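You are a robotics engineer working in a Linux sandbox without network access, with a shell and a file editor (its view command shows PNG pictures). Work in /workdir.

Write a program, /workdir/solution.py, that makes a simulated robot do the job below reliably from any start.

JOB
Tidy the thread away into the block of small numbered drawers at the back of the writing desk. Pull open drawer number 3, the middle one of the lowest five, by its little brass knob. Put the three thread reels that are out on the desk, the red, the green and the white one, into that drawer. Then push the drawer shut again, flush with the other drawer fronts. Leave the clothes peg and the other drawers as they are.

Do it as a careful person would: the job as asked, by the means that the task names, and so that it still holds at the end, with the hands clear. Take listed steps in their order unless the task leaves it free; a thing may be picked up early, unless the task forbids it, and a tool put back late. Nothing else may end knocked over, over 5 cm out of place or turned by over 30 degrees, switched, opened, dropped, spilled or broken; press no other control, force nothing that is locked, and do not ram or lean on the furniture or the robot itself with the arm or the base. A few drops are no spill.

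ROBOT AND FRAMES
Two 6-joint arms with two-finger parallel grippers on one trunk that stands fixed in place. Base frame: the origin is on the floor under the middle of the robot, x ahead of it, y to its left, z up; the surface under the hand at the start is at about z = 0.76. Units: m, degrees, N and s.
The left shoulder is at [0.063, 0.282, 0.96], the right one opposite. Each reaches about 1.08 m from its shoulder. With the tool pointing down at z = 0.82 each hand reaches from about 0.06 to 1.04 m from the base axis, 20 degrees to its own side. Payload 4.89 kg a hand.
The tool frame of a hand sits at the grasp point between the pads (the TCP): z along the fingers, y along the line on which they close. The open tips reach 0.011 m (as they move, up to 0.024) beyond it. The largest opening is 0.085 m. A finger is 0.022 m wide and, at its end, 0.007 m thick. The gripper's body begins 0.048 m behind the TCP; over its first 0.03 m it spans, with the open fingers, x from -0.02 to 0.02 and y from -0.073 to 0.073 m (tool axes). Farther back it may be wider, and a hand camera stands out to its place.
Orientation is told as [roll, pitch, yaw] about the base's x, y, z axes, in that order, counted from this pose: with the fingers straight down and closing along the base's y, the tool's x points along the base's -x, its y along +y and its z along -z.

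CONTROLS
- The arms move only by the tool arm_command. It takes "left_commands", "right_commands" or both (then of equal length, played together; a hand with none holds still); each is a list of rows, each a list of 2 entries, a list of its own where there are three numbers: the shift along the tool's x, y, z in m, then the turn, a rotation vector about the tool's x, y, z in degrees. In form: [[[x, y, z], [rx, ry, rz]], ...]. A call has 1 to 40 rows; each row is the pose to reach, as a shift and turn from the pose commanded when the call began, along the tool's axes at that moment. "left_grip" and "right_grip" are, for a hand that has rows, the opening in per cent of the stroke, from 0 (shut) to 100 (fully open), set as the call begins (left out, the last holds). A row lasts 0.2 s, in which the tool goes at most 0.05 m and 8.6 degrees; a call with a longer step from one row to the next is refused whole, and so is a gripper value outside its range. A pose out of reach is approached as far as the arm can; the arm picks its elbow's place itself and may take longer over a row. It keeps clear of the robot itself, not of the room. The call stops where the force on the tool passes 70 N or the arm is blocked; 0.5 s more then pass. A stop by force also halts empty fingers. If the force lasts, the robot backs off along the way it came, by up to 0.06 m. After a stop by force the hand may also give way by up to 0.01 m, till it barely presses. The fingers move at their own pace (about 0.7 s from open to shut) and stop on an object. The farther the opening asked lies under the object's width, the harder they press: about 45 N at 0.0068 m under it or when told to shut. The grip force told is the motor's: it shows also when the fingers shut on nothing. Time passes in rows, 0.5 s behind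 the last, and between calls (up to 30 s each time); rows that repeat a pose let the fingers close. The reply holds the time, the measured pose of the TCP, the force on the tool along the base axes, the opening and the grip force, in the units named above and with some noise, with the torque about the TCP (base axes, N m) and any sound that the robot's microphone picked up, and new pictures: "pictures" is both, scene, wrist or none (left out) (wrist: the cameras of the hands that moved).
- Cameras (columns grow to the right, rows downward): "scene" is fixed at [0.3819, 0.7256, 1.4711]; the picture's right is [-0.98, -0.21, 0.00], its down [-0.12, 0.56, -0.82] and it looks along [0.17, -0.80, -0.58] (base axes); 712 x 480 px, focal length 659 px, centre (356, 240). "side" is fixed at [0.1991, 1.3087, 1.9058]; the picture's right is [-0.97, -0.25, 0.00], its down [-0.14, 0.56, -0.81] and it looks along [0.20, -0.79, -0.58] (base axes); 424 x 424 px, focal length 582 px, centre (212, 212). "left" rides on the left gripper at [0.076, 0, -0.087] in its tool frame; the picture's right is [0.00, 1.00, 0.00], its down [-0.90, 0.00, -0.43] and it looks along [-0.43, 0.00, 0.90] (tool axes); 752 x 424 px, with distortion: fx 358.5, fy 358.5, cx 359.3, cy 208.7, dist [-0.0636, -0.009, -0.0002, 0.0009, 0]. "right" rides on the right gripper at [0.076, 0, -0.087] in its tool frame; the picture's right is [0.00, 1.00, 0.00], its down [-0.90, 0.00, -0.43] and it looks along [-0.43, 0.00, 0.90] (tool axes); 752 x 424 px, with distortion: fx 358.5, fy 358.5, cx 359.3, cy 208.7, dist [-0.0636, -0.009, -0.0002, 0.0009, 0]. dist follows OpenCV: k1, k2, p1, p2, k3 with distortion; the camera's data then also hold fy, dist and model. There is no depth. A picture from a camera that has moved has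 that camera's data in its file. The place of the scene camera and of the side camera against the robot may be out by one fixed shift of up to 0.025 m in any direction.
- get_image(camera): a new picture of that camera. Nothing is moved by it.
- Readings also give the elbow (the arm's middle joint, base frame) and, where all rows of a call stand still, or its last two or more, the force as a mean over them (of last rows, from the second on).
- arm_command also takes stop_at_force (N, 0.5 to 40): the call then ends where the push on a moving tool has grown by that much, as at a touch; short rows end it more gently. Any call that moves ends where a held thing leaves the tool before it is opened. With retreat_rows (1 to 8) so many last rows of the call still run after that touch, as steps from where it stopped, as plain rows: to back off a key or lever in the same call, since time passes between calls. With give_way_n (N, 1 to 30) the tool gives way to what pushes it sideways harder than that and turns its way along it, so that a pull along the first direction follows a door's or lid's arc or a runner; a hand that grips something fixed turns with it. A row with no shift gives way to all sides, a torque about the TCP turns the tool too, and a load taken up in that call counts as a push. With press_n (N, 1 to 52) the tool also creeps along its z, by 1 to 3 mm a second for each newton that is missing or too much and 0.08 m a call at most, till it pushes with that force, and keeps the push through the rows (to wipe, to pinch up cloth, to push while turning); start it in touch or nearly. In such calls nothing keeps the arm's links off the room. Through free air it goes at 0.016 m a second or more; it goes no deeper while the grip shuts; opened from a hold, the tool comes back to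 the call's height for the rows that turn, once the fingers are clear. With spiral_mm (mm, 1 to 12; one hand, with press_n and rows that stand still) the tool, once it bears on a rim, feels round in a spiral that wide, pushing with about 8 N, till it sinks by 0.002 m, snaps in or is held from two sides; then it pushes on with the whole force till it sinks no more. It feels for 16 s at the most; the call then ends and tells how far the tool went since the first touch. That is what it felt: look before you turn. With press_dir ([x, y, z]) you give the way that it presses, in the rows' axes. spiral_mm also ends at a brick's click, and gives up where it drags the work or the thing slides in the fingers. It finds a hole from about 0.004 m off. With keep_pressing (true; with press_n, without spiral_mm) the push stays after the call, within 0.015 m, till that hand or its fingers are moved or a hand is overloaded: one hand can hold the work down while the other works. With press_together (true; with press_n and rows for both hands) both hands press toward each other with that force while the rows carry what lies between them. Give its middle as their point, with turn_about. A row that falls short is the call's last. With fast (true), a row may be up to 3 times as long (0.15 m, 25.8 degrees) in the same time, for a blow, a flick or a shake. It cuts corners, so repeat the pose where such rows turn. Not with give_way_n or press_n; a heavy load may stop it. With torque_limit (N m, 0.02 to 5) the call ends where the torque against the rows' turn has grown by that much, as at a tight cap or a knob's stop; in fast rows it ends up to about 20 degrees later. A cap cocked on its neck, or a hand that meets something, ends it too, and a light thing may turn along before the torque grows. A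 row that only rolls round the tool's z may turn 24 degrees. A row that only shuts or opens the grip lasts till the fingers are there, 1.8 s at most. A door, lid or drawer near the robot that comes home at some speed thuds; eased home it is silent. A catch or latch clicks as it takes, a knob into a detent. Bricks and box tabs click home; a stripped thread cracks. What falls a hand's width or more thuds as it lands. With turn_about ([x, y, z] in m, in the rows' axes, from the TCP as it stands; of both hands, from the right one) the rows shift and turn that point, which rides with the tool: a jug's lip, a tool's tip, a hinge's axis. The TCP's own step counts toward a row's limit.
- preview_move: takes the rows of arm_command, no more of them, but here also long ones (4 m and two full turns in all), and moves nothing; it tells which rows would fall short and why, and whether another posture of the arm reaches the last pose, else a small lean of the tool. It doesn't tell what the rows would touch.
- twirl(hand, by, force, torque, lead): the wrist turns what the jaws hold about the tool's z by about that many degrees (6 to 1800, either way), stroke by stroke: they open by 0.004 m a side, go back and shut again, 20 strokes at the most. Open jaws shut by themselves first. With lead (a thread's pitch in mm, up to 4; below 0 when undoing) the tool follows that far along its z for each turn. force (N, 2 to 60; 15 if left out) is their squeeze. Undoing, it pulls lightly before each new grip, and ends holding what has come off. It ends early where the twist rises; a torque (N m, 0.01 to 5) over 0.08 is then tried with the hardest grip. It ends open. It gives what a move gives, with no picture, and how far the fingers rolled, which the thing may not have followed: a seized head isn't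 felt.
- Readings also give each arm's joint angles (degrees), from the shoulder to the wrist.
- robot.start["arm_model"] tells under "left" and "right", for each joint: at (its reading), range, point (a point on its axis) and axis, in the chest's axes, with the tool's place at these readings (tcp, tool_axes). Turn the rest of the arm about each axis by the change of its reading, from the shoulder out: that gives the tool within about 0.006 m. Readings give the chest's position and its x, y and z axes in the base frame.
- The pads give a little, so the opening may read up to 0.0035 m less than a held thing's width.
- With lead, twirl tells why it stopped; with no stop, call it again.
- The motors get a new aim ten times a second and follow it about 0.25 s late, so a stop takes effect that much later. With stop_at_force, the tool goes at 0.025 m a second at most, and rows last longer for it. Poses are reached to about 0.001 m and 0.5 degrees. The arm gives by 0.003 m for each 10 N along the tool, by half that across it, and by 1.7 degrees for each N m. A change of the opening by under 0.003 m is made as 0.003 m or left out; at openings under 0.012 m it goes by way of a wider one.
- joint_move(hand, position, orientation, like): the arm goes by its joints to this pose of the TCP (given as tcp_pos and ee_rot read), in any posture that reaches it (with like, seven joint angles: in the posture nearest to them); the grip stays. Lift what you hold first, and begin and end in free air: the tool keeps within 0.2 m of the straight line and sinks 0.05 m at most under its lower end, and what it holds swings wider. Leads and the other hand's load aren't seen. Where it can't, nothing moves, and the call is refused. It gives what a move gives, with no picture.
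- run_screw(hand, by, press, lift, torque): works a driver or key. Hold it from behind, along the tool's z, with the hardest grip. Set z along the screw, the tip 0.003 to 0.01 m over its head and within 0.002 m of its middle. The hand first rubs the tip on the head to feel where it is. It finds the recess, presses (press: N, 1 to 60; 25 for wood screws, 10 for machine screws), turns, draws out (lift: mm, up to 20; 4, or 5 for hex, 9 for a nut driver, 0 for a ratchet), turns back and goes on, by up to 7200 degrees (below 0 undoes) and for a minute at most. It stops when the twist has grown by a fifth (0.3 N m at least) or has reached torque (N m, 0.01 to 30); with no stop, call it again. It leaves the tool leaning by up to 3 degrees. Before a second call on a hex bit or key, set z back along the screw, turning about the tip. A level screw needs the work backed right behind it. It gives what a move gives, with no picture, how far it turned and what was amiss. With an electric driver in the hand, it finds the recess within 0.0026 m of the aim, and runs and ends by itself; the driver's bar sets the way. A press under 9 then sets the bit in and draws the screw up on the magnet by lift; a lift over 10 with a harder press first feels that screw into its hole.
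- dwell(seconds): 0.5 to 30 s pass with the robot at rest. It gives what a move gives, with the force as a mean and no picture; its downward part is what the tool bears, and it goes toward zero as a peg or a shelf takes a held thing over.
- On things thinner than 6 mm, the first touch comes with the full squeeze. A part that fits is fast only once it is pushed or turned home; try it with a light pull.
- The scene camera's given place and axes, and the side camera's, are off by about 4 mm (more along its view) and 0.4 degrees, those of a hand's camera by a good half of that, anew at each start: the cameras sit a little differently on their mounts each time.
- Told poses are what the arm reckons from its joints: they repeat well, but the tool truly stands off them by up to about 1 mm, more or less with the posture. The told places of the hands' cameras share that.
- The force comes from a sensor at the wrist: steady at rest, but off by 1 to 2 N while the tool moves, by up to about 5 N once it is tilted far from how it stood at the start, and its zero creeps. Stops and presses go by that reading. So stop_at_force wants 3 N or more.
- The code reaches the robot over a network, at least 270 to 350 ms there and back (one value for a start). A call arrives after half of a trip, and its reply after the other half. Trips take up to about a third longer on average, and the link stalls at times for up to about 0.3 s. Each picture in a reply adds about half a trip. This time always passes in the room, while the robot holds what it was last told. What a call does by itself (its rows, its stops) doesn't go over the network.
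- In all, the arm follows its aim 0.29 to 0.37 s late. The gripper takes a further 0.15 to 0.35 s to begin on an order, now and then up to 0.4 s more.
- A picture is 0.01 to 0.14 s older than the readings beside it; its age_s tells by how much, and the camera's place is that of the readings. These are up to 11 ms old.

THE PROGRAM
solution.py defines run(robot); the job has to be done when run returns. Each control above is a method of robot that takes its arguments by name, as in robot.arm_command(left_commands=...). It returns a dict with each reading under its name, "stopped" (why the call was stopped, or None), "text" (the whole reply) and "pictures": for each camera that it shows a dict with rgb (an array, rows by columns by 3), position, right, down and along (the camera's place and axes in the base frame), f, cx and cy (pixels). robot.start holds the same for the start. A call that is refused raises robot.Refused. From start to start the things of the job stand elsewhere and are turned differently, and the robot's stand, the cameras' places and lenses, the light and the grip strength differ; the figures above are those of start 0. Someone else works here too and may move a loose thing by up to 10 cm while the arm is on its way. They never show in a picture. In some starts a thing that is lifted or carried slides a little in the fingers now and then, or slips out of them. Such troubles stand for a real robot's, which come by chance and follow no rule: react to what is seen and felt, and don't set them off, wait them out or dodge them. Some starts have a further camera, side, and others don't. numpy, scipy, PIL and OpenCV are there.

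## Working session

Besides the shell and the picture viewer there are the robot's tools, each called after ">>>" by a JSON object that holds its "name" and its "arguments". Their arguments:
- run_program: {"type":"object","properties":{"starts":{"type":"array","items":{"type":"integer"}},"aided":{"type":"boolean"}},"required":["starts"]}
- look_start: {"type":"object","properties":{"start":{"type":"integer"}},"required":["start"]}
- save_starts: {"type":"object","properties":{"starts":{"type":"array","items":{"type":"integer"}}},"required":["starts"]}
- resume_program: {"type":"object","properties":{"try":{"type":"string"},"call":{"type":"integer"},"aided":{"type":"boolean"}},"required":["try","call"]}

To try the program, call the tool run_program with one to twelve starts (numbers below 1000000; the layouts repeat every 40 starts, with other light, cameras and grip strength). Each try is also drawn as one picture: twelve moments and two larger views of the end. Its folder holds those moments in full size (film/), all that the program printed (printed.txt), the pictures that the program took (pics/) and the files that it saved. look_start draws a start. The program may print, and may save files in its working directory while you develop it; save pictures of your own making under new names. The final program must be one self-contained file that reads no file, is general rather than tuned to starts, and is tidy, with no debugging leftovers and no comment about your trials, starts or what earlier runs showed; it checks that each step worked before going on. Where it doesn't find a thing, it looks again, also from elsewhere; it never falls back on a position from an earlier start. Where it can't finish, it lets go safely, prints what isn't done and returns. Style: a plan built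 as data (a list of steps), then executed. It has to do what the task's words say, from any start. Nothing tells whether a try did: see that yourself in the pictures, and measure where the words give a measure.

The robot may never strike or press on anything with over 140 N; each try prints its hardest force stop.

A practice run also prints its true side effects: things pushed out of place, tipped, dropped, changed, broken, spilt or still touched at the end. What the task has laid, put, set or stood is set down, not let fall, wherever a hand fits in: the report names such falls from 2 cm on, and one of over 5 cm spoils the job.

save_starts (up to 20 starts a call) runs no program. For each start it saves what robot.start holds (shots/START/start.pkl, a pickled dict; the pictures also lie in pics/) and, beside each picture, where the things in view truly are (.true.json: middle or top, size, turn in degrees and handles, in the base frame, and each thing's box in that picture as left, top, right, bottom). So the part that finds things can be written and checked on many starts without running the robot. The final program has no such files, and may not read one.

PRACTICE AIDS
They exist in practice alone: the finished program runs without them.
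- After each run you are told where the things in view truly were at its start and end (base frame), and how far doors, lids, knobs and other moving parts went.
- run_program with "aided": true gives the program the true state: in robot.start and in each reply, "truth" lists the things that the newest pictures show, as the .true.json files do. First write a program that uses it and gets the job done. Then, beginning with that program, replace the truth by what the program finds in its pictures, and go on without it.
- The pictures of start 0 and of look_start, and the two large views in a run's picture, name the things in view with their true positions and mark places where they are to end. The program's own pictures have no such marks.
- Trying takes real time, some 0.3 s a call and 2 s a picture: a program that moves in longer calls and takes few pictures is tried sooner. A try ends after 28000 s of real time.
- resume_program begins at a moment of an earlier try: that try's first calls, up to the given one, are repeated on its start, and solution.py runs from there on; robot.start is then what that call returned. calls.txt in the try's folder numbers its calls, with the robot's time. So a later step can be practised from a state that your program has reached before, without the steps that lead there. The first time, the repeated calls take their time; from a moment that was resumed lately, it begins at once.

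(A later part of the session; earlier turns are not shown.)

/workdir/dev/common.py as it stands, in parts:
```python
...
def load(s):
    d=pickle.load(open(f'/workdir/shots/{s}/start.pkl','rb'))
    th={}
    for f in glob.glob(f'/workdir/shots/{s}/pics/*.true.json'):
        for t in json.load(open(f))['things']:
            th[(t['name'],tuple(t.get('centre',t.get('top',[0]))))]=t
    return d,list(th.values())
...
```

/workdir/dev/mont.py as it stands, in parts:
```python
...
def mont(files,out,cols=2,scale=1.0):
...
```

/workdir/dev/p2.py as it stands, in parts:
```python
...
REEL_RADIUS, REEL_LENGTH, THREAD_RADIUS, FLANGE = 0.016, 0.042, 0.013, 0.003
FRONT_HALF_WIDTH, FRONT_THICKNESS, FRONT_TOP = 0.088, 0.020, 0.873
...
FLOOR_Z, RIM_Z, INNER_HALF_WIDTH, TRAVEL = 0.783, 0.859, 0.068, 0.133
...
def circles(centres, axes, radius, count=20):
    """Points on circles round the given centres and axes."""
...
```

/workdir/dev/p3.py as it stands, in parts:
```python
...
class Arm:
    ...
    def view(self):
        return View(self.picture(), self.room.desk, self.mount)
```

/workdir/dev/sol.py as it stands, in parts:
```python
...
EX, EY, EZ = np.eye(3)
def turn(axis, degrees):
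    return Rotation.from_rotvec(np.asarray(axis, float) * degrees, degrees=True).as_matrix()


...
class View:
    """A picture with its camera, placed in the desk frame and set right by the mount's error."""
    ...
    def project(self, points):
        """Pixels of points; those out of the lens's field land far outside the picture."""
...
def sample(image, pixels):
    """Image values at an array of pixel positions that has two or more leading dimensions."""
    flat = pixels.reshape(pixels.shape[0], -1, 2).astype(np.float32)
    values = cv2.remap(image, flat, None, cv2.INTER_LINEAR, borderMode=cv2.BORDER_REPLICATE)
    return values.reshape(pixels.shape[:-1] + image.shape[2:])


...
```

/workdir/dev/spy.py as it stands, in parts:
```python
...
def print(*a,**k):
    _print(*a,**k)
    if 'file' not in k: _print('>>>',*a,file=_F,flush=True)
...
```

```bash
cd /workdir; cat dev/p3.py
```

```text
# ---------------------------------------------------------------- room for the arms

@cache
def hand_points(opening):
    """Points all over the gripper's surface, in the tool frame."""
    points = [circles(np.outer(np.arange(-0.102, -0.2, -0.012), EZ), EZ, 0.039).reshape(-1, 3)]
    for part in hand_parts(opening):
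        box = part.reshape(2, 2, 2, 3)
        counts = [2 + int(np.linalg.norm(np.diff(box, axis=i), axis=-1).max() / 0.009)
                  for i in range(3)]
        weights = [np.linspace([1, 0], [0, 1], count) for count in counts]
        shell = np.ones(counts, bool)
        shell[1:-1, 1:-1, 1:-1] = False
        points.append(np.einsum("ai,bj,ck,ijkd->abcd", *weights, box)[shell])
    return np.vstack(points)


def drawer_boxes(pulled):
    """The front, knob, sides and floor of drawer 3 when it is pulled out so far."""
    inner = FRONT_THICKNESS - pulled
    return [((-pulled, -FRONT_HALF_WIDTH, DESK_Z), (inner, FRONT_HALF_WIDTH, FRONT_TOP)),
            ((-pulled - KNOB_LENGTH, -KNOB_RADIUS, KNOB_Z - KNOB_RADIUS),
             (-pulled, KNOB_RADIUS, KNOB_Z + KNOB_RADIUS)),
            ((inner, INNER_HALF_WIDTH, DESK_Z), (0.03, INNER_HALF_WIDTH + 0.008, RIM_Z)),
            ((inner, -INNER_HALF_WIDTH - 0.008, DESK_Z), (0.03, -INNER_HALF_WIDTH, RIM_Z)),
            ((inner, -INNER_HALF_WIDTH, DESK_Z), (0.03, INNER_HALF_WIDTH, FLOOR_Z - 0.01))]


class Room:
    """What is known of the desk and of the things on it."""

    def __init__(self):
        self.desk = np.zeros(3)
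        self.pulled = 0.0
        self.reels = []
        self.contents = []
        self.parked = []
        self.clutter = np.zeros((0, 3))

    def to_desk(self, position, axes):
        back = turn(EZ, -self.desk[2])
        return Pose(back @ (np.array(position) - [self.desk[0], self.desk[1], 0]), back @ axes)

    def distance(self, points, spare=None):
        """From each point to the nearest thing; the desk top counts as a little lower than it is."""
        knobs = np.delete(LABELS, OUR_LABEL, 0) + (KNOB_Z - LABEL_Z) * EZ
        boxes = [BLOCK, *FAN, *self.parked, *drawer_boxes(self.pulled),
                 *zip(knobs - [KNOB_LENGTH, KNOB_RADIUS, KNOB_RADIUS], knobs + KNOB_RADIUS)]
        low, high = points.min(0) - 0.1, points.max(0) + 0.1
        gaps = [points[:, 2] - DESK_Z + 0.01]
        gaps += [np.linalg.norm(points - points.clip(a, b), axis=1) for a, b in boxes
                 if np.all(a < high) and np.all(b > low)]
        gaps += [reel.distance(points) for reel in self.reels + self.contents if reel is not spare]
        return np.min(gaps, 0)


# ---------------------------------------------------------------- moving the arms

class Trouble(Exception):
    """Something did not go as intended."""


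class Arm:
    """One arm with its gripper and camera."""

    def __init__(self, robot, hand, room):
        self.robot, self.hand, self.room = robot, hand, room
        self.side = 1 if hand == "left" else -1
        self.reply = robot.start
        self.mount = np.zeros(6)
        self.aim = self.measured()
        self.hub = np.add(robot.start["chest position"], robot.start["arm_model"][hand]["point"][0])

    def reading(self, name):
        return np.array(self.reply[f"{self.hand}_{name}"])

    def measured(self):
        rotation = Rotation.from_euler("xyz", self.reading("ee_rot"), degrees=True)
        return Pose(self.reading("tcp_pos"), rotation.as_matrix() @ hand_axes(0))

    @property
    def pose(self):
        measured = self.measured()
        return self.room.to_desk(measured.position, measured.axes)

    @property
    def opening(self):
        return float(self.reading("opening"))

    def links(self, pose):
        """Points along the wrist and the forearm with the tool at a pose; None if out of reach."""
        hub = self.room.to_desk(self.hub, np.eye(3)).position
        tool = pose.axes[:, 2]
        wrist = pose.position - 0.242 * tool
        x, y, _ = wrist - hub
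        if np.hypot(x, y) < 0.27:
            return None
        heading = np.arctan2(y, x) + self.side * np.arcsin(0.1333 / np.hypot(x, y))
        ahead, across, _ = turn(EZ, np.degrees(heading)).T
        knuckle = np.cross(tool, across)
        if np.linalg.norm(knuckle) < 0.5:
            return None
        knuckle /= np.linalg.norm(knuckle)
        bend = wrist - 0.1 * knuckle
        forearm_end = bend + self.side * 0.1333 * across
        out, up = (forearm_end - hub) @ ahead, forearm_end[2] - hub[2]
        span = np.hypot(out, up)
        if not 0.17 < span < 0.8 or out < 0.1 or knuckle @ pose.axes[:, 0] > 0.85:
            return None
        rise = np.arctan2(up, out) + np.arccos((0.425 ** 2 + span ** 2 - 0.392 ** 2) / (0.85 * span))
        elbow = hub + 0.425 * (np.cos(rise) * ahead + np.sin(rise) * EZ)
        return np.vstack([np.linspace(wrist - 0.02 * tool, wrist + 0.02 * tool, 2),
                          np.linspace(wrist, bend - 0.025 * knuckle, 5),
                          np.linspace(bend, forearm_end + self.side * 0.025 * across, 6),
                          np.linspace(forearm_end, elbow, 10)])

    def clearance(self, poses, opening, load=None, spare=None):
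        """The least room round the arm, the hand and its load at these poses; -1 out of reach."""
        points = hand_points(round(opening, 3))
        if load is not None:
            rings = load.centre + np.linspace(-0.5, 0.5, 4)[:, None] * REEL_LENGTH * load.axis
            points = np.vstack([points, *circles(rings, load.axis, REEL_RADIUS)])
        least = np.inf
        for pose in poses:
            links = self.links(pose)
            if links is None:
                return -1.0
            least = min(least, self.room.distance(links).min() - 0.055,
                        self.room.distance(pose.carry(points), spare).min())
            if least <= 0:
                break
        return least

    def route(self, goal, opening, load=None):
        """Poses that lead to the goal through free air: up, if need be back, across and down."""
        start = self.pose
        needed = max(0.002, min(0.015, 0.7 * self.clearance([start, goal], opening, load)))
        for back, height in product((0.0, -0.14, -0.24), (0.0, 0.885, 0.955, 1.05)):
            ends = [p.moved(max(height - p.position[2], 0) * EZ) for p in (start, goal)]
            out = [p.moved(min(back - p.position[0], 0) * EX) for p in ends]
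            way = [start, ends[0], *out, ends[1], goal]
            way = [b for a, b in pairwise(way) if b is goal or not (
                np.allclose(a.position, b.position) and np.allclose(a.axes, b.axes))]
            steps = (p for a, b in pairwise([start] + way) for p in a.steps_to(b, 0.02, 8))
            if self.clearance(steps, opening, load) >= needed:
                return way
        raise Trouble(f"the {self.hand} hand has no free way")

    def move(self, poses, step=0.04, opening=None, rest=1, **options):
        """Go straight through the poses, a step to each row; returns why it stopped, if it did."""
        start = self.room.to_desk(self.aim.position, self.aim.axes)
        path = [p for a, b in pairwise([start] + poses) for p in a.steps_to(b, step, 7.5)]
        path += [(path or [start])[-1]] * rest
        if opening is not None:
            options[f"{self.hand}_grip"] = float(np.clip(100 * opening / FULL_OPENING, 0, 100))
        for first in range(0, len(path), 40):
            rows = [[(start.axes.T @ (p.position - start.position)).tolist(),
                     Rotation.from_matrix(start.axes.T @ p.axes).as_rotvec(degrees=True).tolist()]
                    for p in path[first:first + 40]]
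            self.reply = self.robot.arm_command(**{f"{self.hand}_commands": rows}, **options)
            if self.reply["stopped"]:
                self.aim = self.measured()
                return self.reply["stopped"]
            self.follow(*rows[-1])
            start = self.room.to_desk(self.aim.position, self.aim.axes)
        return None

    def follow(self, shift, spin):
        """Keep track of the commanded pose, drawing it a little toward the measured one."""
        aim = Pose(self.aim.carry(np.array(shift)), self.aim.axes @ turn(spin, 1.0))
        measured = self.measured()
        off = measured.position - aim.position
        twist = Rotation.from_matrix(aim.axes.T @ measured.axes).as_rotvec(degrees=True)
        share = 0.3 if np.linalg.norm(off) < 0.012 and np.linalg.norm(twist) < 6 else 1.0
        self.aim = Pose(aim.position + share * off, aim.axes @ turn(twist, share))

    def go(self, goal, opening=None, load=None):
        """Travel to a pose in free air."""
        way = self.route(goal, max(self.opening, opening or 0), load)
        stopped = self.move(way, 0.04 if load is None else 0.03, opening)
        if stopped or np.linalg.norm(self.pose.position - goal.position) > 0.01:
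            raise Trouble(f"the {self.hand} hand did not arrive: {stopped}")

    def grip(self, opening):
        self.move([], opening=opening, rest=6)

    def picture(self):
        return self.robot.get_image(camera=self.hand)["pictures"][self.hand]

    def view(self):
        return View(self.picture(), self.room.desk, self.mount)
```

```bash
cd /workdir; cat dev/p4.py; cat dev/spy.py
```

```text
# ---------------------------------------------------------------- the job

REELS = 3
GRIP_DEPTH = 0.02
PARKED = {"left": Pose(np.array([-0.3, 0.33, 1.1]), hand_axes(0)),
          "right": Pose(np.array([-0.3, -0.64, 1.12]), hand_axes(0))}
FRONT_VIEW = Pose(np.array([-0.2, 0.0, 0.99]), hand_axes(8))
INSIDE_VIEW = Pose(np.array([-0.093, 0.0, 1.0]), hand_axes(0))
KNOB_GRIP = Pose(np.array([-0.025, 0.0, KNOB_Z + 0.01]), hand_axes(40))
SEARCH_VIEWS = [("left", -0.32, -0.2, 1.13, 8), ("left", -0.2, -0.08, 1.05, 0),
                ("left", -0.3, 0.15, 1.1, 5), ("right", -0.32, -0.42, 1.1, 5),
                ("right", -0.2, -0.33, 1.03, 0), ("left", -0.34, -0.1, 1.0, 0),
                ("left", -0.2, 0.25, 1.05, 0), ("right", -0.3, -0.6, 1.03, 5)]


def in_drawers_way(place, margin=0.0):
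    return place[0] > -0.215 - margin and abs(place[1]) < 0.145 + margin


class Job:
    def __init__(self, robot):
        self.robot = robot
        self.room = Room()
        self.arms = {hand: Arm(robot, hand, self.room) for hand in ("left", "right")}
        self.left, self.right = self.arms.values()
        self.pictures = [(hand, robot.start["pictures"][hand]) for hand in self.arms]
        self.working = None
        self.load = None
        self.stowed = 0

    # ------------------------------------------------------------ looking

    def use(self, arm):
        """Park the other arm, so that this one has the desk to itself."""
        if self.working is not arm:
            idle = self.right if arm is self.left else self.left
            self.room.parked = []
            idle.go(PARKED[idle.hand])
            place = idle.pose.position
            self.room.parked = [(place - [0.25, 0.1, 0.05], place + [0.08, 0.1, 0.35])]
            self.working = arm
        return arm

    def place_desk(self, desk):
        """Fit the desk and the cameras to all pictures so far; true if both ends were in view."""
        sightings = [(hand, picture, measure_labels(View(picture, desk, self.arms[hand].mount), 0.02))
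                     for hand, picture in self.pictures]
        sightings = [sighting for sighting in sightings if sighting[2]]
        self.room.desk, mounts = fit_desk(sightings, desk)
        for hand, arm in self.arms.items():
            arm.mount = mounts[hand]
        return {index % 5 for *_, labels in sightings for index in labels} == set(range(5))

    def look(self, arm):
        """Take a picture and bring the list of reels on the desk up to date."""
        room, view = self.room, arm.view()
        boxes = list(FAN) + (drawer_boxes(room.pulled) if room.pulled > 0.01 else [])
        fingers = [arm.pose.carry(part) for part in hand_parts(arm.opening)[:10]]
        survey = Survey(view, fingers + [corners(*box) for box in boxes])
        reels, clutter = survey.find()
        unseen = [old for old in room.reels if not survey.shows_whole(old, 0.01)
                  and all(np.linalg.norm(old.centre - new.centre) > 0.025 for new in reels)]
        room.reels = reels + unseen[:max(REELS - self.stowed - len(reels), 0)]
        room.clutter = np.vstack([clutter, room.clutter[~survey.shows(room.clutter)]])
        return view, reels

    def look_at_front(self, expected):
        """Look at the desk before the drawer and read from its label how far it stands out."""
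        self.use(self.left).go(FRONT_VIEW, FULL_OPENING)
        view, _ = self.look(self.left)
        white = whiteness(view.rgb)
        for pulled in sorted(np.linspace(0, TRAVEL, 15), key=lambda x: abs(x - expected)):
            pixel = measure_label(view, white, LABELS[OUR_LABEL] - pulled * EX, 0.01)
            if pixel is not None:
                return -view.on_level(pixel, LABEL_Z)[0, 0]
        raise Trouble("the label of drawer 3 is not to be seen")

    def look_inside(self):
        self.use(self.left).go(INSIDE_VIEW, FULL_OPENING)
        self.room.contents = reels_in_drawer(self.left.view(), self.room.pulled)

    def find_reels(self):
        for hand, x, y, z, tilt in SEARCH_VIEWS:
            if len(self.room.reels) + self.stowed >= REELS:
                return
            arm, pose = self.use(self.arms[hand]), Pose(np.array([x, y, z]), hand_axes(tilt))
            if arm.clearance([pose], FULL_OPENING) > 0.01:
                arm.go(pose, FULL_OPENING)
                self.look(arm)

    # ------------------------------------------------------------ handling reels

    def plan_grasp(self, arm, reel, tilts):
        """A pose and an opening with room enough to take the reel, or None."""
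        if reel.upright:
            yaws = (0, 20, -20, 40, -40, 60, -60, 80, -80)
        else:
            heading = (np.degrees(np.arctan2(reel.axis[1], reel.axis[0])) + 90) % 180 - 90
            yaws = (heading, heading - np.copysign(180, heading))
        best, most = None, 0.003
        for opening, tilt, yaw in product((0.058, 0.044), tilts, yaws):
            axes = hand_axes(tilt, yaw)
            if reel.upright:
                spot, cover = reel.centre + (REEL_LENGTH - GRIP_DEPTH) / 2 * EZ, GRIP_DEPTH / 2
            else:
                spot, cover = reel.centre, 0.007
            grasp = Pose(spot, axes).backed(tip_reach(2 * REEL_RADIUS) - cover)
            way = [grasp.backed(d) for d in (0, 0.02, 0.05)] + [grasp.backed(0.05).moved(0.08 * EZ)]
            room = arm.clearance(way, opening, spare=reel)
            if room > 0.009:
                return grasp, opening
            if room > most:
                best, most = (grasp, opening), room
        return best

    def take(self, arm, reel, tilts):
        """Hover over the reel till it is seen where it was thought to be, then grip and lift it."""
        self.use(arm)
        for _ in range(4):
            planned = self.plan_grasp(arm, reel, tilts)
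            if planned is None:
                raise Trouble("there is no room to take the reel")
            grasp, opening = planned
            hover, here = grasp.backed(0.05), arm.pose
            if len(here.steps_to(hover, 0.008, 10)) == 1 and abs(arm.opening - opening) < 0.004:
                break
            arm.go(hover, opening)
            near = [new for new in self.look(arm)[1] if np.linalg.norm(new.centre - reel.centre) < 0.025]
            if not near:
                self.room.reels = [other for other in self.room.reels if other is not reel]
                raise Trouble("the reel is no longer where it was")
            reel = near[0]
        arm.move([hover], 0.01)
        self.room.reels.remove(reel)
        if arm.move([grasp], 0.005, stop_at_force=6):
            raise Trouble("the fingers met something on the way down")
        arm.grip(0.0)
        if not 0.022 < arm.opening < 0.036:
            raise Trouble("the fingers did not shut on the reel")
        self.load = Reel(grasp.axes.T @ (reel.centre - grasp.position), grasp.axes.T @ reel.axis)
        arm.move([hover], 0.015)
        self.check_load(arm)

    def check_load(self, arm):
        if arm.opening < 0.02:
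            raise Trouble("the reel slipped out of the fingers")

    def set_down(self, arm, pose, up, height):
        """Lower the load from this height over the pose till it touches, let go and draw back."""
        arm.go(pose.moved(height * up), load=self.load)
        self.check_load(arm)
        arm.picture()
        touched = (arm.move([pose.moved(0.015 * up)], 0.005, rest=0, stop_at_force=5)
                   or arm.move([pose.moved(-0.012 * up)], 0.0012, stop_at_force=4))
        self.check_load(arm)
        short = (arm.pose.position - pose.position) @ up
        if not touched or short > 0.018:
            raise Trouble("the reel did not come to rest where it should")
        arm.grip(2 * REEL_RADIUS + 0.006)
        self.load = None
        arm.move([arm.pose.moved(0.025 * up)], 0.003, rest=0)
        arm.move([pose.moved(height * up)], 0.02)

    def free_spots(self, near):
        """Empty places on the desk, out of the drawer's way and easy for the left hand to reach."""
        taken = np.vstack([self.room.clutter] + [reel.centre for reel in self.room.reels] + [9 * EX])
        spots = [np.array([x, y, DESK_Z]) for x in np.arange(-0.27, -0.11, 0.03)
                 for y in np.arange(-0.36, 0.34, 0.03)]
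        for spot in sorted(spots, key=lambda spot: np.linalg.norm(spot - near)):
            above = [Pose(spot + h * EZ, hand_axes(0)) for h in (0.05, 0.22)]
            if (not in_drawers_way(spot, 0.03) and self.left.clearance(above, 0.058) > 0.015
                    and np.linalg.norm((taken - spot)[:, :2], axis=1).min() > 0.07):
                yield spot

    def put_on_desk(self, arm, erect=False):
        """Set the load down on a free spot; to erect it, swing it a quarter turn on the way."""
        here, load = arm.pose, self.load
        closing = here.axes[:, 1]
        level = turn(np.cross(EZ, closing), np.degrees(np.arcsin(closing[2]))) @ here.axes
        level = turn(EZ, np.degrees(np.arctan2(closing[0], closing[1]))) @ level
        if erect:
            level = turn(EY, np.copysign(90, level[0, 2])) @ level
        rise = abs((level @ load.axis)[2])
        height = rise * REEL_LENGTH / 2 + np.sqrt(max(1 - rise ** 2, 0)) * REEL_RADIUS
        for spot in self.free_spots(here.position):
            for yaw in (0, 30, -30, 60, -60, 90, -90):
                axes = turn(EZ, yaw) @ level
                pose = Pose(spot + height * EZ - axes @ load.centre, axes)
                if arm.clearance([pose, pose.moved(0.06 * EZ)], 0.04, load) > 0.008:
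                    self.set_down(arm, pose, EZ, 0.06)
                    self.room.reels.append(Reel(spot + height * EZ, axes @ load.axis))
                    return
        raise Trouble("there is no free spot for the reel")

    def shift(self, reel):
        """Stand a reel on a free spot, with whichever hand can get at it."""
        choices = [(0, 14, 28, 42)] if reel.upright else [(45, -45), (0, 14, 28, -14)]
        for tilts, arm in product(choices, self.arms.values()):
            if arm is self.right or self.plan_grasp(arm, reel, tilts):
                if self.plan_grasp(self.use(arm), reel, tilts):
                    self.take(arm, reel, tilts)
                    self.put_on_desk(arm, erect=45 in tilts)
                    return
        raise Trouble("neither hand can get at a reel")

    def berth(self, depth, side, tilt, lean, load=None):
        """The hand's pose, and the way up from it, that stands a reel on the drawer's floor."""
        axes = hand_axes(tilt)
        if load is None:
            below = tip_reach(2 * REEL_RADIUS) - GRIP_DEPTH / 2
            load = Reel(below * EZ - (REEL_LENGTH - GRIP_DEPTH) / 2 * axes[2], axes[2])
        axes, up = turn(EX, lean) @ axes, turn(EX, lean) @ EZ
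        foot = np.array([FRONT_THICKNESS - self.room.pulled + depth, side,
                         FLOOR_Z + REEL_RADIUS * abs(up[1])])
        pose = Pose(foot + REEL_LENGTH / 2 * up - axes @ load.centre, axes)
        way = [pose.moved(d * up) for d in (0, 0.015, 0.035, 0.06, 0.085)]
        return self.left.clearance(way, 2 * REEL_RADIUS + 0.006, load), pose, up

    def choose_berth(self):
        """A front corner, reached with the hand leaning, or else the roomiest place left."""
        for corner in ((0.025, 0.044, 0, 20), (0.025, -0.044, 0, -20)):
            if self.berth(*corner)[0] > 0.002:
                return corner
        places = [(depth, side, tilt, np.interp(side, (-0.04, -0.01, 0.01, 0.04), (-20, 0, 0, 20)))
                  for tilt, depths in ((0, (0.024, 0.028)), (14, np.arange(0.04, 0.056, 0.002)))
                  for depth in depths for side in np.arange(-0.044, 0.045, 0.002)]
        return max(places, key=lambda place: self.berth(*place)[0])

    def stow(self, reel, place):
        self.take(self.left, reel, place[2:3])
        _, pose, up = self.berth(*place, self.load)
        self.set_down(self.left, pose, up, 0.115)
        self.stowed += 1
        self.look_inside()

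    # ------------------------------------------------------------ handling the drawer

    def slide_drawer(self, target):
        """Take the knob, slide the drawer gently to its stop at the target and let go."""
        arm, room = self.use(self.left), self.room
        grasp = KNOB_GRIP.moved(-room.pulled * EX)
        arm.go(grasp.backed(0.05), 0.045)
        if arm.move([grasp], 0.005, stop_at_force=6):
            raise Trouble("the fingers met something before the knob")
        arm.grip(0.0)
        if not 0.016 < arm.opening < 0.028:
            raise Trouble("the fingers did not shut on the knob")
        start, way = arm.pose.position[0] + room.pulled, np.sign(room.pulled - target) * EX
        end = KNOB_GRIP.moved(-target * EX)
        if not arm.move([end.moved(-0.008 * way)], 0.007):
            arm.move([end.moved(0.012 * way)], 0.001, stop_at_force=7)
        room.pulled = float(np.clip(start - arm.pose.position[0], 0, TRAVEL))
        arm.grip(0.045)
        arm.move([arm.pose.backed(0.05)], 0.015)

    # ------------------------------------------------------------ the steps of the plan

    def draw_back(self):
        for arm in self.arms.values():
            arm.move([arm.pose.moved(min(0.42 - arm.pose.position[0], 0) * EX)])
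        return True

    def find_block(self):
        """Look along the block till both its ends are seen, which tells the middle drawer."""
        for side in (0.08, 0.25, -0.15):
            desk = guess_desk([picture for _, picture in self.pictures])
            if desk is None:
                self.left.move([Pose(self.left.pose.position, hand_axes(35, -150 * side))])
            else:
                self.room.desk = desk
                self.use(self.left).go(Pose(np.array([-0.27, side, 1.08]), hand_axes(30)))
            self.pictures.append(("left", self.left.picture()))
            desk = guess_desk([picture for _, picture in self.pictures])
            if desk is not None and self.place_desk(desk):
                return True
        return False

    def measure_block(self):
        """Close views from both sides fix the drawer's place and the camera's on the hand."""
        for side, yaw in ((0.1, -35), (-0.1, 35)):
            self.use(self.left).go(Pose(np.array([-0.16, side, 0.97]), hand_axes(35, yaw)))
            self.pictures.append(("left", self.left.picture()))
        return self.place_desk(self.room.desk)

    def open_drawer(self):
        self.find_reels()
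        if not any(in_drawers_way(reel.centre) for reel in self.room.reels):
            seen = self.look_at_front(self.room.pulled)
            if abs(seen - self.room.pulled) > 0.004:
                self.room.pulled = seen
            if self.room.pulled > TRAVEL - 0.004:
                self.look_inside()
                return True
        blocking = [reel for reel in self.room.reels if in_drawers_way(reel.centre)]
        if blocking:
            self.shift(min(blocking, key=lambda reel: reel.centre[0]))
        else:
            self.slide_drawer(TRAVEL)
        return False

    def stow_reels(self):
        self.find_reels()
        if not self.room.reels:
            raise Trouble("a reel is not to be found")
        self.use(self.left)
        place = self.choose_berth()
        reels = sorted(self.room.reels, key=lambda reel: reel.centre[0])
        ready = [r for r in reels if r.upright and self.plan_grasp(self.left, r, place[2:3])]
        if ready:
            self.stow(ready[0], place)
        else:
            self.shift(min(reels, key=lambda r: r.upright and bool(self.plan_grasp(self.left, r, (14,)))))
        return self.stowed == REELS

    def shut_drawer(self):
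        self.slide_drawer(0.0)
        seen = self.look_at_front(self.room.pulled)
        self.room.pulled = max(seen, 0.0)
        return seen < 0.002

    def withdraw(self):
        self.use(self.left).go(PARKED["left"])
        return True

    def recover(self):
        """Get the working hand free and empty: what it still holds goes back on the desk."""
        arm = self.working
        if arm is None:
            return
        arm.move([], rest=4)
        if arm.opening < 0.02:
            self.load = None
        if self.load is None:
            arm.grip(max(arm.opening, 0.04))
        if arm.pose.position[2] < 0.9:
            arm.move([arm.pose.backed(0.1)], 0.01)
        if self.load is not None:
            self.put_on_desk(arm)


# Each step is repeated till it reports that its aim is met, at most so many times.
PLAN = [
    ("draw the hands back", Job.draw_back, 1),
    ("find the block of drawers", Job.find_block, 2),
    ("measure where drawer 3 is", Job.measure_block, 2),
    ("clear the way and pull drawer 3 open", Job.open_drawer, 14),
    ("put the three reels into the drawer", Job.stow_reels, 20),
    ("push the drawer shut", Job.shut_drawer, 3),
    ("take the hands clear", Job.withdraw, 2),
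]


def carry_out(job, step, attempts):
    for _ in range(attempts):
        try:
            if step(job):
                return True
        except (Trouble, job.robot.Refused) as trouble:
            print(f"Trying again: {trouble}.")
            job.recover()
    return False


def run(robot):
    job = Job(robot)
    for number, (name, step, attempts) in enumerate(PLAN):
        if not carry_out(job, step, attempts):
            print("Not done: " + "; ".join(name for name, *_ in PLAN[number:]) + ".")
            return
        print(f"Done: {name}.")


# ======== development wrapper (not part of the final program)
import pickle, sys, traceback, time
np.set_printoptions(precision=4,suppress=True,linewidth=250)
_LOG=[]; _F=None
def _w(*a): print(*a,file=_F,flush=True)
def _true(t):
    return [(x['centre'],x['tilt']) for x in (t or []) if x['name']=='thread reel' and (x['centre'][0]<_job.room.desk[0] or x['centre'][2]<.85)]
def _who():
    return '/'.join(f.name for f in traceback.extract_stack()[:-2] if f.name in Job.__dict__ or f.name in ('go','grip'))
class _Spy:
    def __init__(s,r): s.r=r; s.start={k:v for k,v in r.start.items() if k!='truth'}; s.Refused=r.Refused; s.last=r.start
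    def __getattr__(s,n): return getattr(s.r,n)
    def arm_command(s,**k):
        h='left' if 'left_commands' in k else 'right'
        if 'HOOK' in globals(): k=HOOK(s,h,k,_who()) or k
        l=s.last=s.r.arm_command(**k)
        p=_job.room.to_desk(l[h+'_tcp_pos'],np.eye(3)).position
        _w('  %.1f'%l['clock'],h[0],_who(),len(k[h+'_commands']),p,l[h+'_ee_rot'],'op',l[h+'_opening'],'F',l[h+'_ft_force'],'STOP '+l['stopped'][:100] if l['stopped'] else '',[x for x in l['text'].split('\n') if 'sound' in x.lower() or 'thud' in x] or '')
        if _job.load is not None and l.get('truth'):
            A=Rotation.from_euler('xyz',l[h+'_ee_rot'],degrees=True).as_matrix()@hand_axes(0)
            c=[(A.T@(np.array(c)-l[h+'_tcp_pos'])-_job.load.centre,t) for c,t in _true(l['truth'])]
            if c:
                e,t=min(c,key=lambda x:np.linalg.norm(x[0])); _w('      INHAND err mm',np.round(e*1000,1),'tilt',t,'model %.0f'%np.degrees(np.arccos(min(1,abs((A@_job.load.axis)[2])))))
        return l
    def get_image(s,camera):
        o=s.r.get_image(camera=camera); r=_job.room
        p=dict(o['pictures'][camera]); p['rgb']=cv2.imencode('.png',p['rgb'])[1]
        _LOG.append(dict(hand=camera,pic=p,truth=o.get('truth'),tag=_who(),desk=r.desk.copy(),pulled=r.pulled,mount=_job.arms[camera].mount.copy(),clock=s.last['clock'],load=None if _job.load is None else (_job.load.centre,_job.load.axis),read={k[len(camera)+1:]:v for k,v in s.last.items() if k.startswith(camera)}))
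        return o
def _cmp(reels):
    d=_job.room.desk; T=_true(_LOG[-1]['truth']); out=[]
    for r in reels:
        c=turn(EZ,d[2])@r.centre+[d[0],d[1],0]
        e=min(((c-t,k) for t,k in T),key=lambda x:np.linalg.norm(x[0])) if T else (np.zeros(3),-1)
        out.append('%s%s err%s t%d'%('U' if r.upright else 'L',np.round(r.centre[:2]*1000),np.round(e[0][:2]*1000,1),e[1]))
    return out
def _wrap(name,after):
    f=getattr(Job,name)
    def g(self,*a,**k):
        t=time.process_time(); o=f(self,*a,**k); _w(name.upper(),'#%d'%(len(_LOG)-1),after(self,o),'cpu %.1f'%(time.process_time()-t)); return o
    setattr(Job,name,g)
_wrap('look',lambda j,o:(_cmp(o[1]),'known',len(j.room.reels),'clutter',len(j.room.clutter)))
_wrap('look_inside',lambda j,o:(_cmp(j.room.contents),'stowed',j.stowed))
_wrap('look_at_front',lambda j,o:(o,j.room.pulled))
_wrap('place_desk',lambda j,o:(o,j.room.desk,j.left.mount))
_wrap('choose_berth',lambda j,o:np.array(o))
if hasattr(Job,'look_at_load'): _wrap('look_at_load',lambda j,o:(j.load.centre,j.load.axis))
_init=Job.__init__
def _i(self,r):
    global _job; _job=self; _init(self,r)
Job.__init__=_i
_run=run; _print=print
def print(*a,**k):
    _print(*a,**k)
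    if 'file' not in k: _print('>>>',*a,file=_F,flush=True)
def run(robot):
    global _F; _F=open('trace.txt','w'); _LOG.clear()
    try: _run(_Spy(robot))
    finally: pickle.dump(_LOG,open('log.pkl','wb')); _F.close()
```

```bash
cd /workdir; cat dev/common.py dev/mont.py; cat > dev/t5.py <<'E'
import sys,pickle,glob; sys.path.insert(0,'dev')
from sol import *
from mont import mont
def getlog(d):
    L=pickle.load(open(d+'/log.pkl','rb'))
    for e in L:
        if e['pic']['rgb'].ndim<3: e['pic']['rgb']=cv2.imdecode(e['pic']['rgb'],1)
    return L
if __name__=='__main__':
    ims=[]
    for d in sorted(glob.glob('runs/006*')):
        L=getlog(d); I=[i for i,e in enumerate(L) if 'look_inside' in e['tag']]
        print(d,I)
        for i in I[:3]: ims.append(L[i]['pic']['rgb'][...,::-1].copy())
    mont(ims,'dev/a.png',3,0.7)
E
python3 dev/t5.py
```

```text
import pickle, json, glob, numpy as np
def load(s):
    d=pickle.load(open(f'/workdir/shots/{s}/start.pkl','rb'))
    th={}
    for f in glob.glob(f'/workdir/shots/{s}/pics/*.true.json'):
        for t in json.load(open(f))['things']:
            th[(t['name'],tuple(t.get('centre',t.get('top',[0]))))]=t
    return d,list(th.values())
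import cv2
def loadpic(path):
    p=json.load(open(path+'.json'))
    for k in ('position','right','down','along','dist'):
        if k in p: p[k]=np.array(p[k],float)
    p['rgb']=cv2.imread(path+'.png')[...,::-1].copy()
    return p
def proj(p,X):
    X=np.asarray(X,float)-p['position']
    z=X@p['along']; x=X@p['right']/z; y=X@p['down']/z
    k1,k2,p1,p2,k3=p.get('dist',np.zeros(5))
    r2=x*x+y*y; g=1+k1*r2+k2*r2**2+k3*r2**3
    u=x*g+2*p1*x*y+p2*(r2+2*x*x); v=y*g+p1*(r2+2*y*y)+2*p2*x*y
    bad=(z<=0)|(r2>2.6)
    return np.where(bad[...,None],-1e4,np.stack([u*p['f']+p['cx'],v*p.get('fy',p['f'])+p['cy']],-1))
def rect(p,o,a,b,ra,rb,res=0.00025,grid=0.01,gamma=1.):
    A,B=np.meshgrid(np.arange(ra[0],ra[1],res),np.arange(rb[0],rb[1],res))
    X=np.array(o)+A[...,None]*np.array(a)+B[...,None]*np.array(b)
    uv=proj(p,X).astype(np.float32)
    im=cv2.remap(p['rgb'],uv[...,0],uv[...,1],cv2.INTER_CUBIC)[...,::-1]
    im=((im/255.)**gamma*255).astype(np.uint8).copy()
    if grid:
        ov=im.copy()
        for v in np.arange(np.ceil(ra[0]/grid),ra[1]/grid):
            c=int(round((v*grid-ra[0])/res)); cv2.line(ov,(c,0),(c,9999),(255,255,0),1); cv2.putText(im,'%d'%round(v*grid*1000),(c+1,10),0,.33,(0,255,0),1);cv2.putText(ov,'%d'%round(v*grid*1000),(c+1,10),0,.33,(0,255,0),1)
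        for v in np.arange(np.ceil(rb[0]/grid),rb[1]/grid):
            c=int(round((v*grid-rb[0])/res)); cv2.line(ov,(0,c),(9999,c),(255,255,0),1); cv2.putText(im,'%d'%round(v*grid*1000),(0,c-1),0,.33,(0,255,0),1);cv2.putText(ov,'%d'%round(v*grid*1000),(0,c-1),0,.33,(0,255,0),1)
        im=cv2.addWeighted(im,.7,ov,.3,0)
    return im
import sys,cv2,numpy as np
def mont(files,out,cols=2,scale=1.0):
    ims=[]
    for f in files:
        im=cv2.imread(f) if isinstance(f,str) else f
        c=np.zeros((424,752,3),np.uint8)
        if im.shape[:2]!=(424,752):
            k=min(424/im.shape[0],752/im.shape[1]); im=cv2.resize(im,(int(im.shape[1]*k),int(im.shape[0]*k)))
        c[:im.shape[0],:im.shape[1]]=im
        if isinstance(f,str): cv2.putText(c,f.split('/')[-1][:-4],(5,20),0,.7,(255,255,0),2)
        ims.append(cv2.resize(c,None,fx=scale,fy=scale,interpolation=cv2.INTER_AREA))
    while len(ims)%cols: ims.append(ims[0]*0)
    cv2.imwrite(out,np.vstack([np.hstack(ims[i:i+cols]) for i in range(0,len(ims),cols)]))
if __name__=='__main__':
    mont(sys.argv[4:],sys.argv[1],int(sys.argv[2]),float(sys.argv[3]))
runs/006_start0 [9, 12]
runs/006_start24 [6, 12]
runs/006_start5 [6, 9, 12]
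```

View /workdir/dev/a.png

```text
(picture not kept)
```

```bash
cd /workdir; cat > dev/t6.py <<'E'
from t5 import *
ims=[]
for d in sorted(glob.glob('runs/006*')):
    L=getlog(d)
    for i,e in enumerate(L):
        if 'look_inside' in e['tag']:
            im=e['pic']['rgb'][110:310,240:480,::-1].astype(np.float32)
            im=(np.log(im+3)-np.log(3))/np.log(258/3)*255
            ims.append(cv2.resize(im.astype(np.uint8),None,fx=2,fy=2,interpolation=cv2.INTER_CUBIC))
            print(d,i,e['pic']['rgb'][155:165,410:420].mean((0,1)),e['pic']['rgb'][155:165,410:420].std((0,1)),e['pic']['rgb'][150:160,350:370].mean((0,1)))
ims.append(ims[0]*0)
cv2.imwrite('dev/a.png',np.vstack([np.hstack(ims[:4]),np.hstack(ims[4:8])]))
E
python3 dev/t6.py
```

```text
runs/006_start0 9 [35.78  6.1   1.55] [2.54393396 2.37697286 1.79652442] [42.925 11.21   2.765]
runs/006_start0 12 [27.34  4.74  1.48] [2.98402413 2.70784047 1.77471124] [20.485  4.65   1.96 ]
runs/006_start24 6 [37.53  7.42  1.65] [2.06133452 1.66240789 1.41686273] [43.285 11.315  2.23 ]
runs/006_start24 12 [36.57  6.65  1.42] [2.21925663 1.40267601 1.5045265 ] [28.175  6.005  1.555]
runs/006_start5 6 [19.89  3.17  1.15] [1.96415376 1.51033109 1.29903811] [26.435  5.63   1.93 ]
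runs/006_start5 9 [29.63  6.56  2.27] [2.12910779 2.02642542 1.73698014] [25.64  4.93  1.59]
runs/006_start5 12 [29.62  6.52  2.5 ] [2.70103684 2.16554843 1.7       ] [7.155 1.91  0.92 ]
```

View /workdir/dev/a.png

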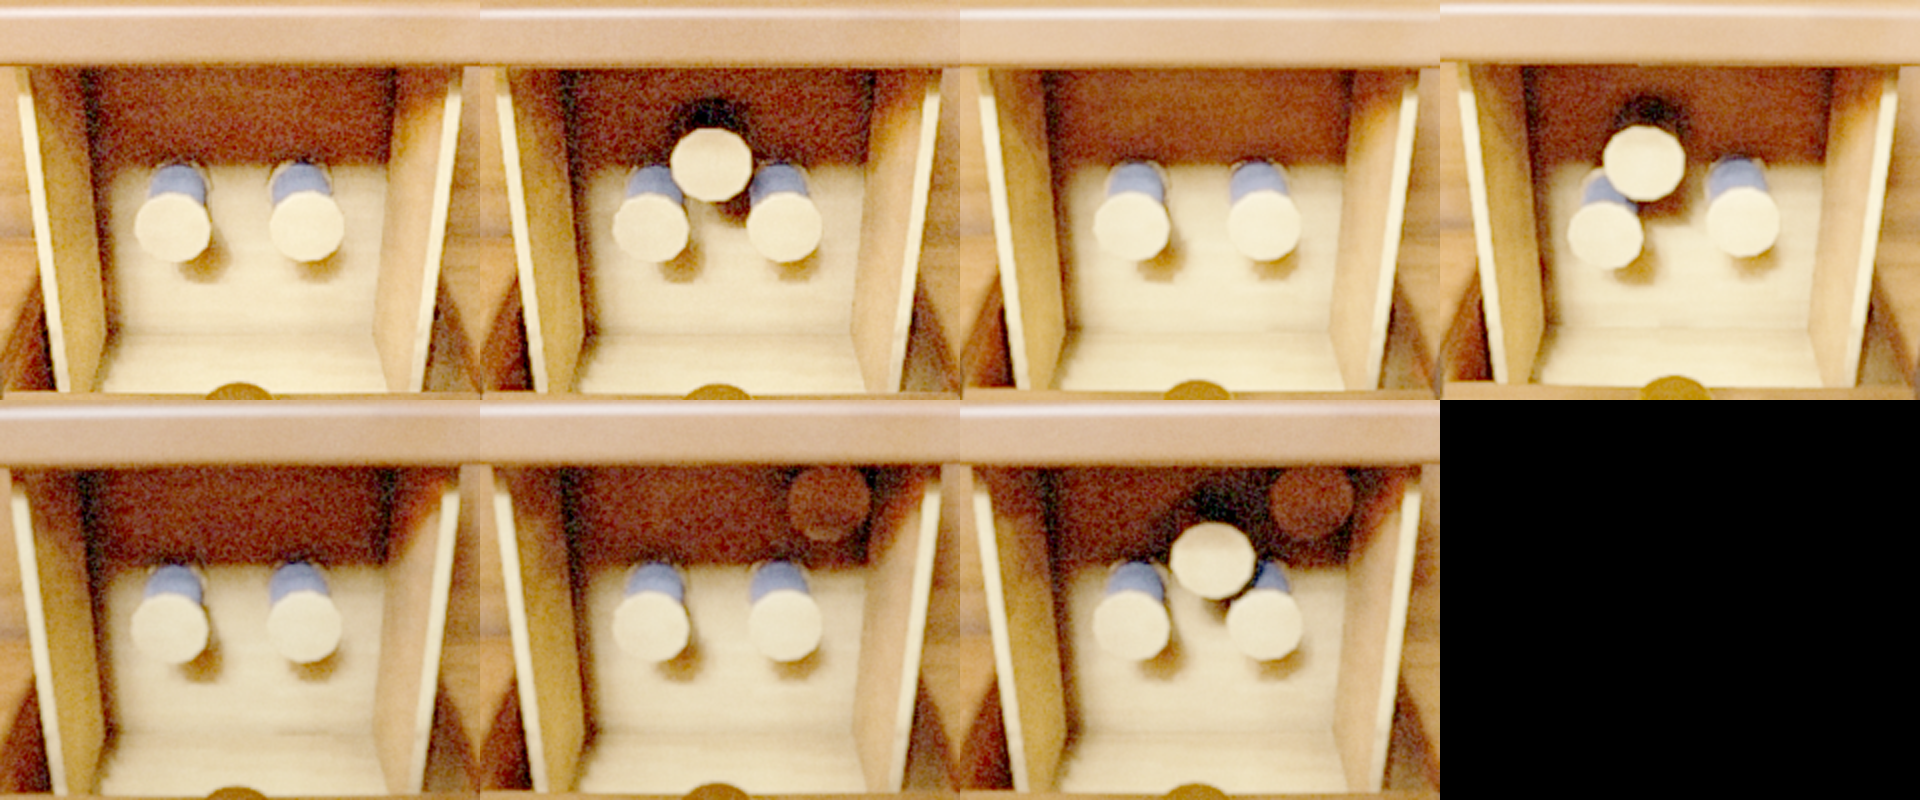

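```bash
cd /workdir; cat > dev/t7.py <<'E'
from t5 import *
np.set_printoptions(precision=3,suppress=True,linewidth=200)
def rid(view, pulled, thr=0.12):
    step, top, front = 0.0005, FLOOR_Z + REEL_LENGTH, FRONT_THICKNESS - pulled
    xs, ys = np.arange(front - 0.01, 0.01, step), np.arange(-0.08, 0.08, step)
    pixels = view.project(xs[:, None, None] * EX + ys[None, :, None] * EY + top * EZ)
    light = np.sqrt(sample(view.rgb.astype(np.float32).sum(-1), pixels) + 5)
    sharp = cv2.GaussianBlur(light, (0, 0), 2.0)
    slope = np.dstack(np.gradient(sharp))
    size = np.linalg.norm(slope,axis=-1)
    slope /= (cv2.dilate(size,np.ones((5,5),np.uint8)) + EPS)[...,None]
    eye = view.position
    hidden = front + (front - eye[0]) * (FRONT_TOP - top) / (eye[2] - FRONT_TOP) + 0.003
    total, count = np.zeros_like(light), np.zeros_like(light)
    for way in circles(np.zeros(3), EZ, 1.0, 48)[:, :2]:
        s=-slope@way
        edge, inner = (np.roll(s, -np.round(way * (REEL_RADIUS + d) / step).astype(int), (0, 1)) for d in (-0.0003, -0.005))
        shown = (xs + way[0] * REEL_RADIUS > hidden)[:, None]
        total += shown * (edge - inner.clip(0))
        count += shown
    score = total / np.maximum(count, 24)
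    score *= (xs > front + REEL_RADIUS - 0.003)[:, None] & (xs < -0.012)[:, None]
    score *= abs(ys) < INNER_HALF_WIDTH - REEL_RADIUS + 0.003
    reels = []
    while score.max() > thr:
        row, column = np.unravel_index(score.argmax(), score.shape)
        reels.append((np.array([xs[row], ys[column]]),score.max()))
        score[np.hypot(xs[:, None] - xs[row], ys - ys[column]) < 1.8 * REEL_RADIUS] = 0
    return reels
if __name__=='__main__':
  for EPS in (0.03,0.06):
    for d in sorted(glob.glob(sys.argv[1])):
        L=getlog(d)
        for i,e in enumerate(L):
            if 'look_inside' in e['tag']:
                v=View(e['pic'],e['desk'],e['mount'])
                T=np.array([turn(EZ,-e['desk'][2])@(np.array(t['centre'])-[*e['desk'][:2],0]) for t in e['truth'] if t['name']=='thread reel'])
                o=[]
                for c,s in rid(v,e['pulled']):
                    er=min(c-T[:,:2],key=np.linalg.norm)
                    o.append('%.2f%s'%(s,np.round(er*1000,1) if np.linalg.norm(er)<.008 else 'FALSE'))
                print(d[-7:],i,' '.join(o))
E
python3 dev/t7.py 'runs/006*'
```

```text
_start0 9 0.82[-1.9  0.3] 0.64[-1.4 -0.2] 0.32FALSE 0.27FALSE 0.19FALSE
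_start0 12 0.81[-1.4  0.8] 0.80[-1.9  0.3] 0.65[-1.4 -0.7] 0.25FALSE 0.24FALSE
start24 6 0.81[-2.5 -0.6] 0.60[-2.  -0.1] 0.34FALSE 0.25FALSE 0.17FALSE
start24 12 0.75[-1.  -0.1] 0.74[-1.5  0.4] 0.63[-1.5 -0.1] 0.27FALSE 0.19FALSE
_start5 6 0.72[-2.3  0.6] 0.53[-1.2  1.1] 0.22FALSE 0.18FALSE 0.14FALSE
_start5 9 0.76[-2.3  0.1] 0.72[-0.7  0.1] 0.54[-1.7  0.6] 0.27FALSE
_start5 12 0.76[-2.3  0.6] 0.66[-0.7  0.6] 0.64[-1.2  1.1] 0.55[-1.2  0.6] 0.38FALSE
_start0 9 0.81[-1.9  0.3] 0.65[-1.4 -0.2] 0.27FALSE 0.24FALSE 0.16FALSE
_start0 12 0.81[-1.4  0.8] 0.79[-1.9  0.3] 0.66[-1.4 -0.7] 0.22FALSE 0.22FALSE
start24 6 0.79[-2.5 -0.6] 0.62[-2.  -0.1] 0.29FALSE 0.19FALSE 0.13FALSE
start24 12 0.76[-1.  -0.1] 0.75[-1.5  0.4] 0.64[-1.5 -0.1] 0.24FALSE 0.15FALSE
_start5 6 0.72[-2.3  0.6] 0.55[-1.7  1.1] 0.19FALSE 0.16FALSE 0.12FALSE
_start5 9 0.75[-2.3  0.1] 0.69[-0.7  0.1] 0.56[-1.7  0.6] 0.24FALSE
_start5 12 0.75[-2.3  0.6] 0.66[-1.2  1.1] 0.63[-0.7  0.6] 0.58[-1.2  0.6] 0.33FALSE
```

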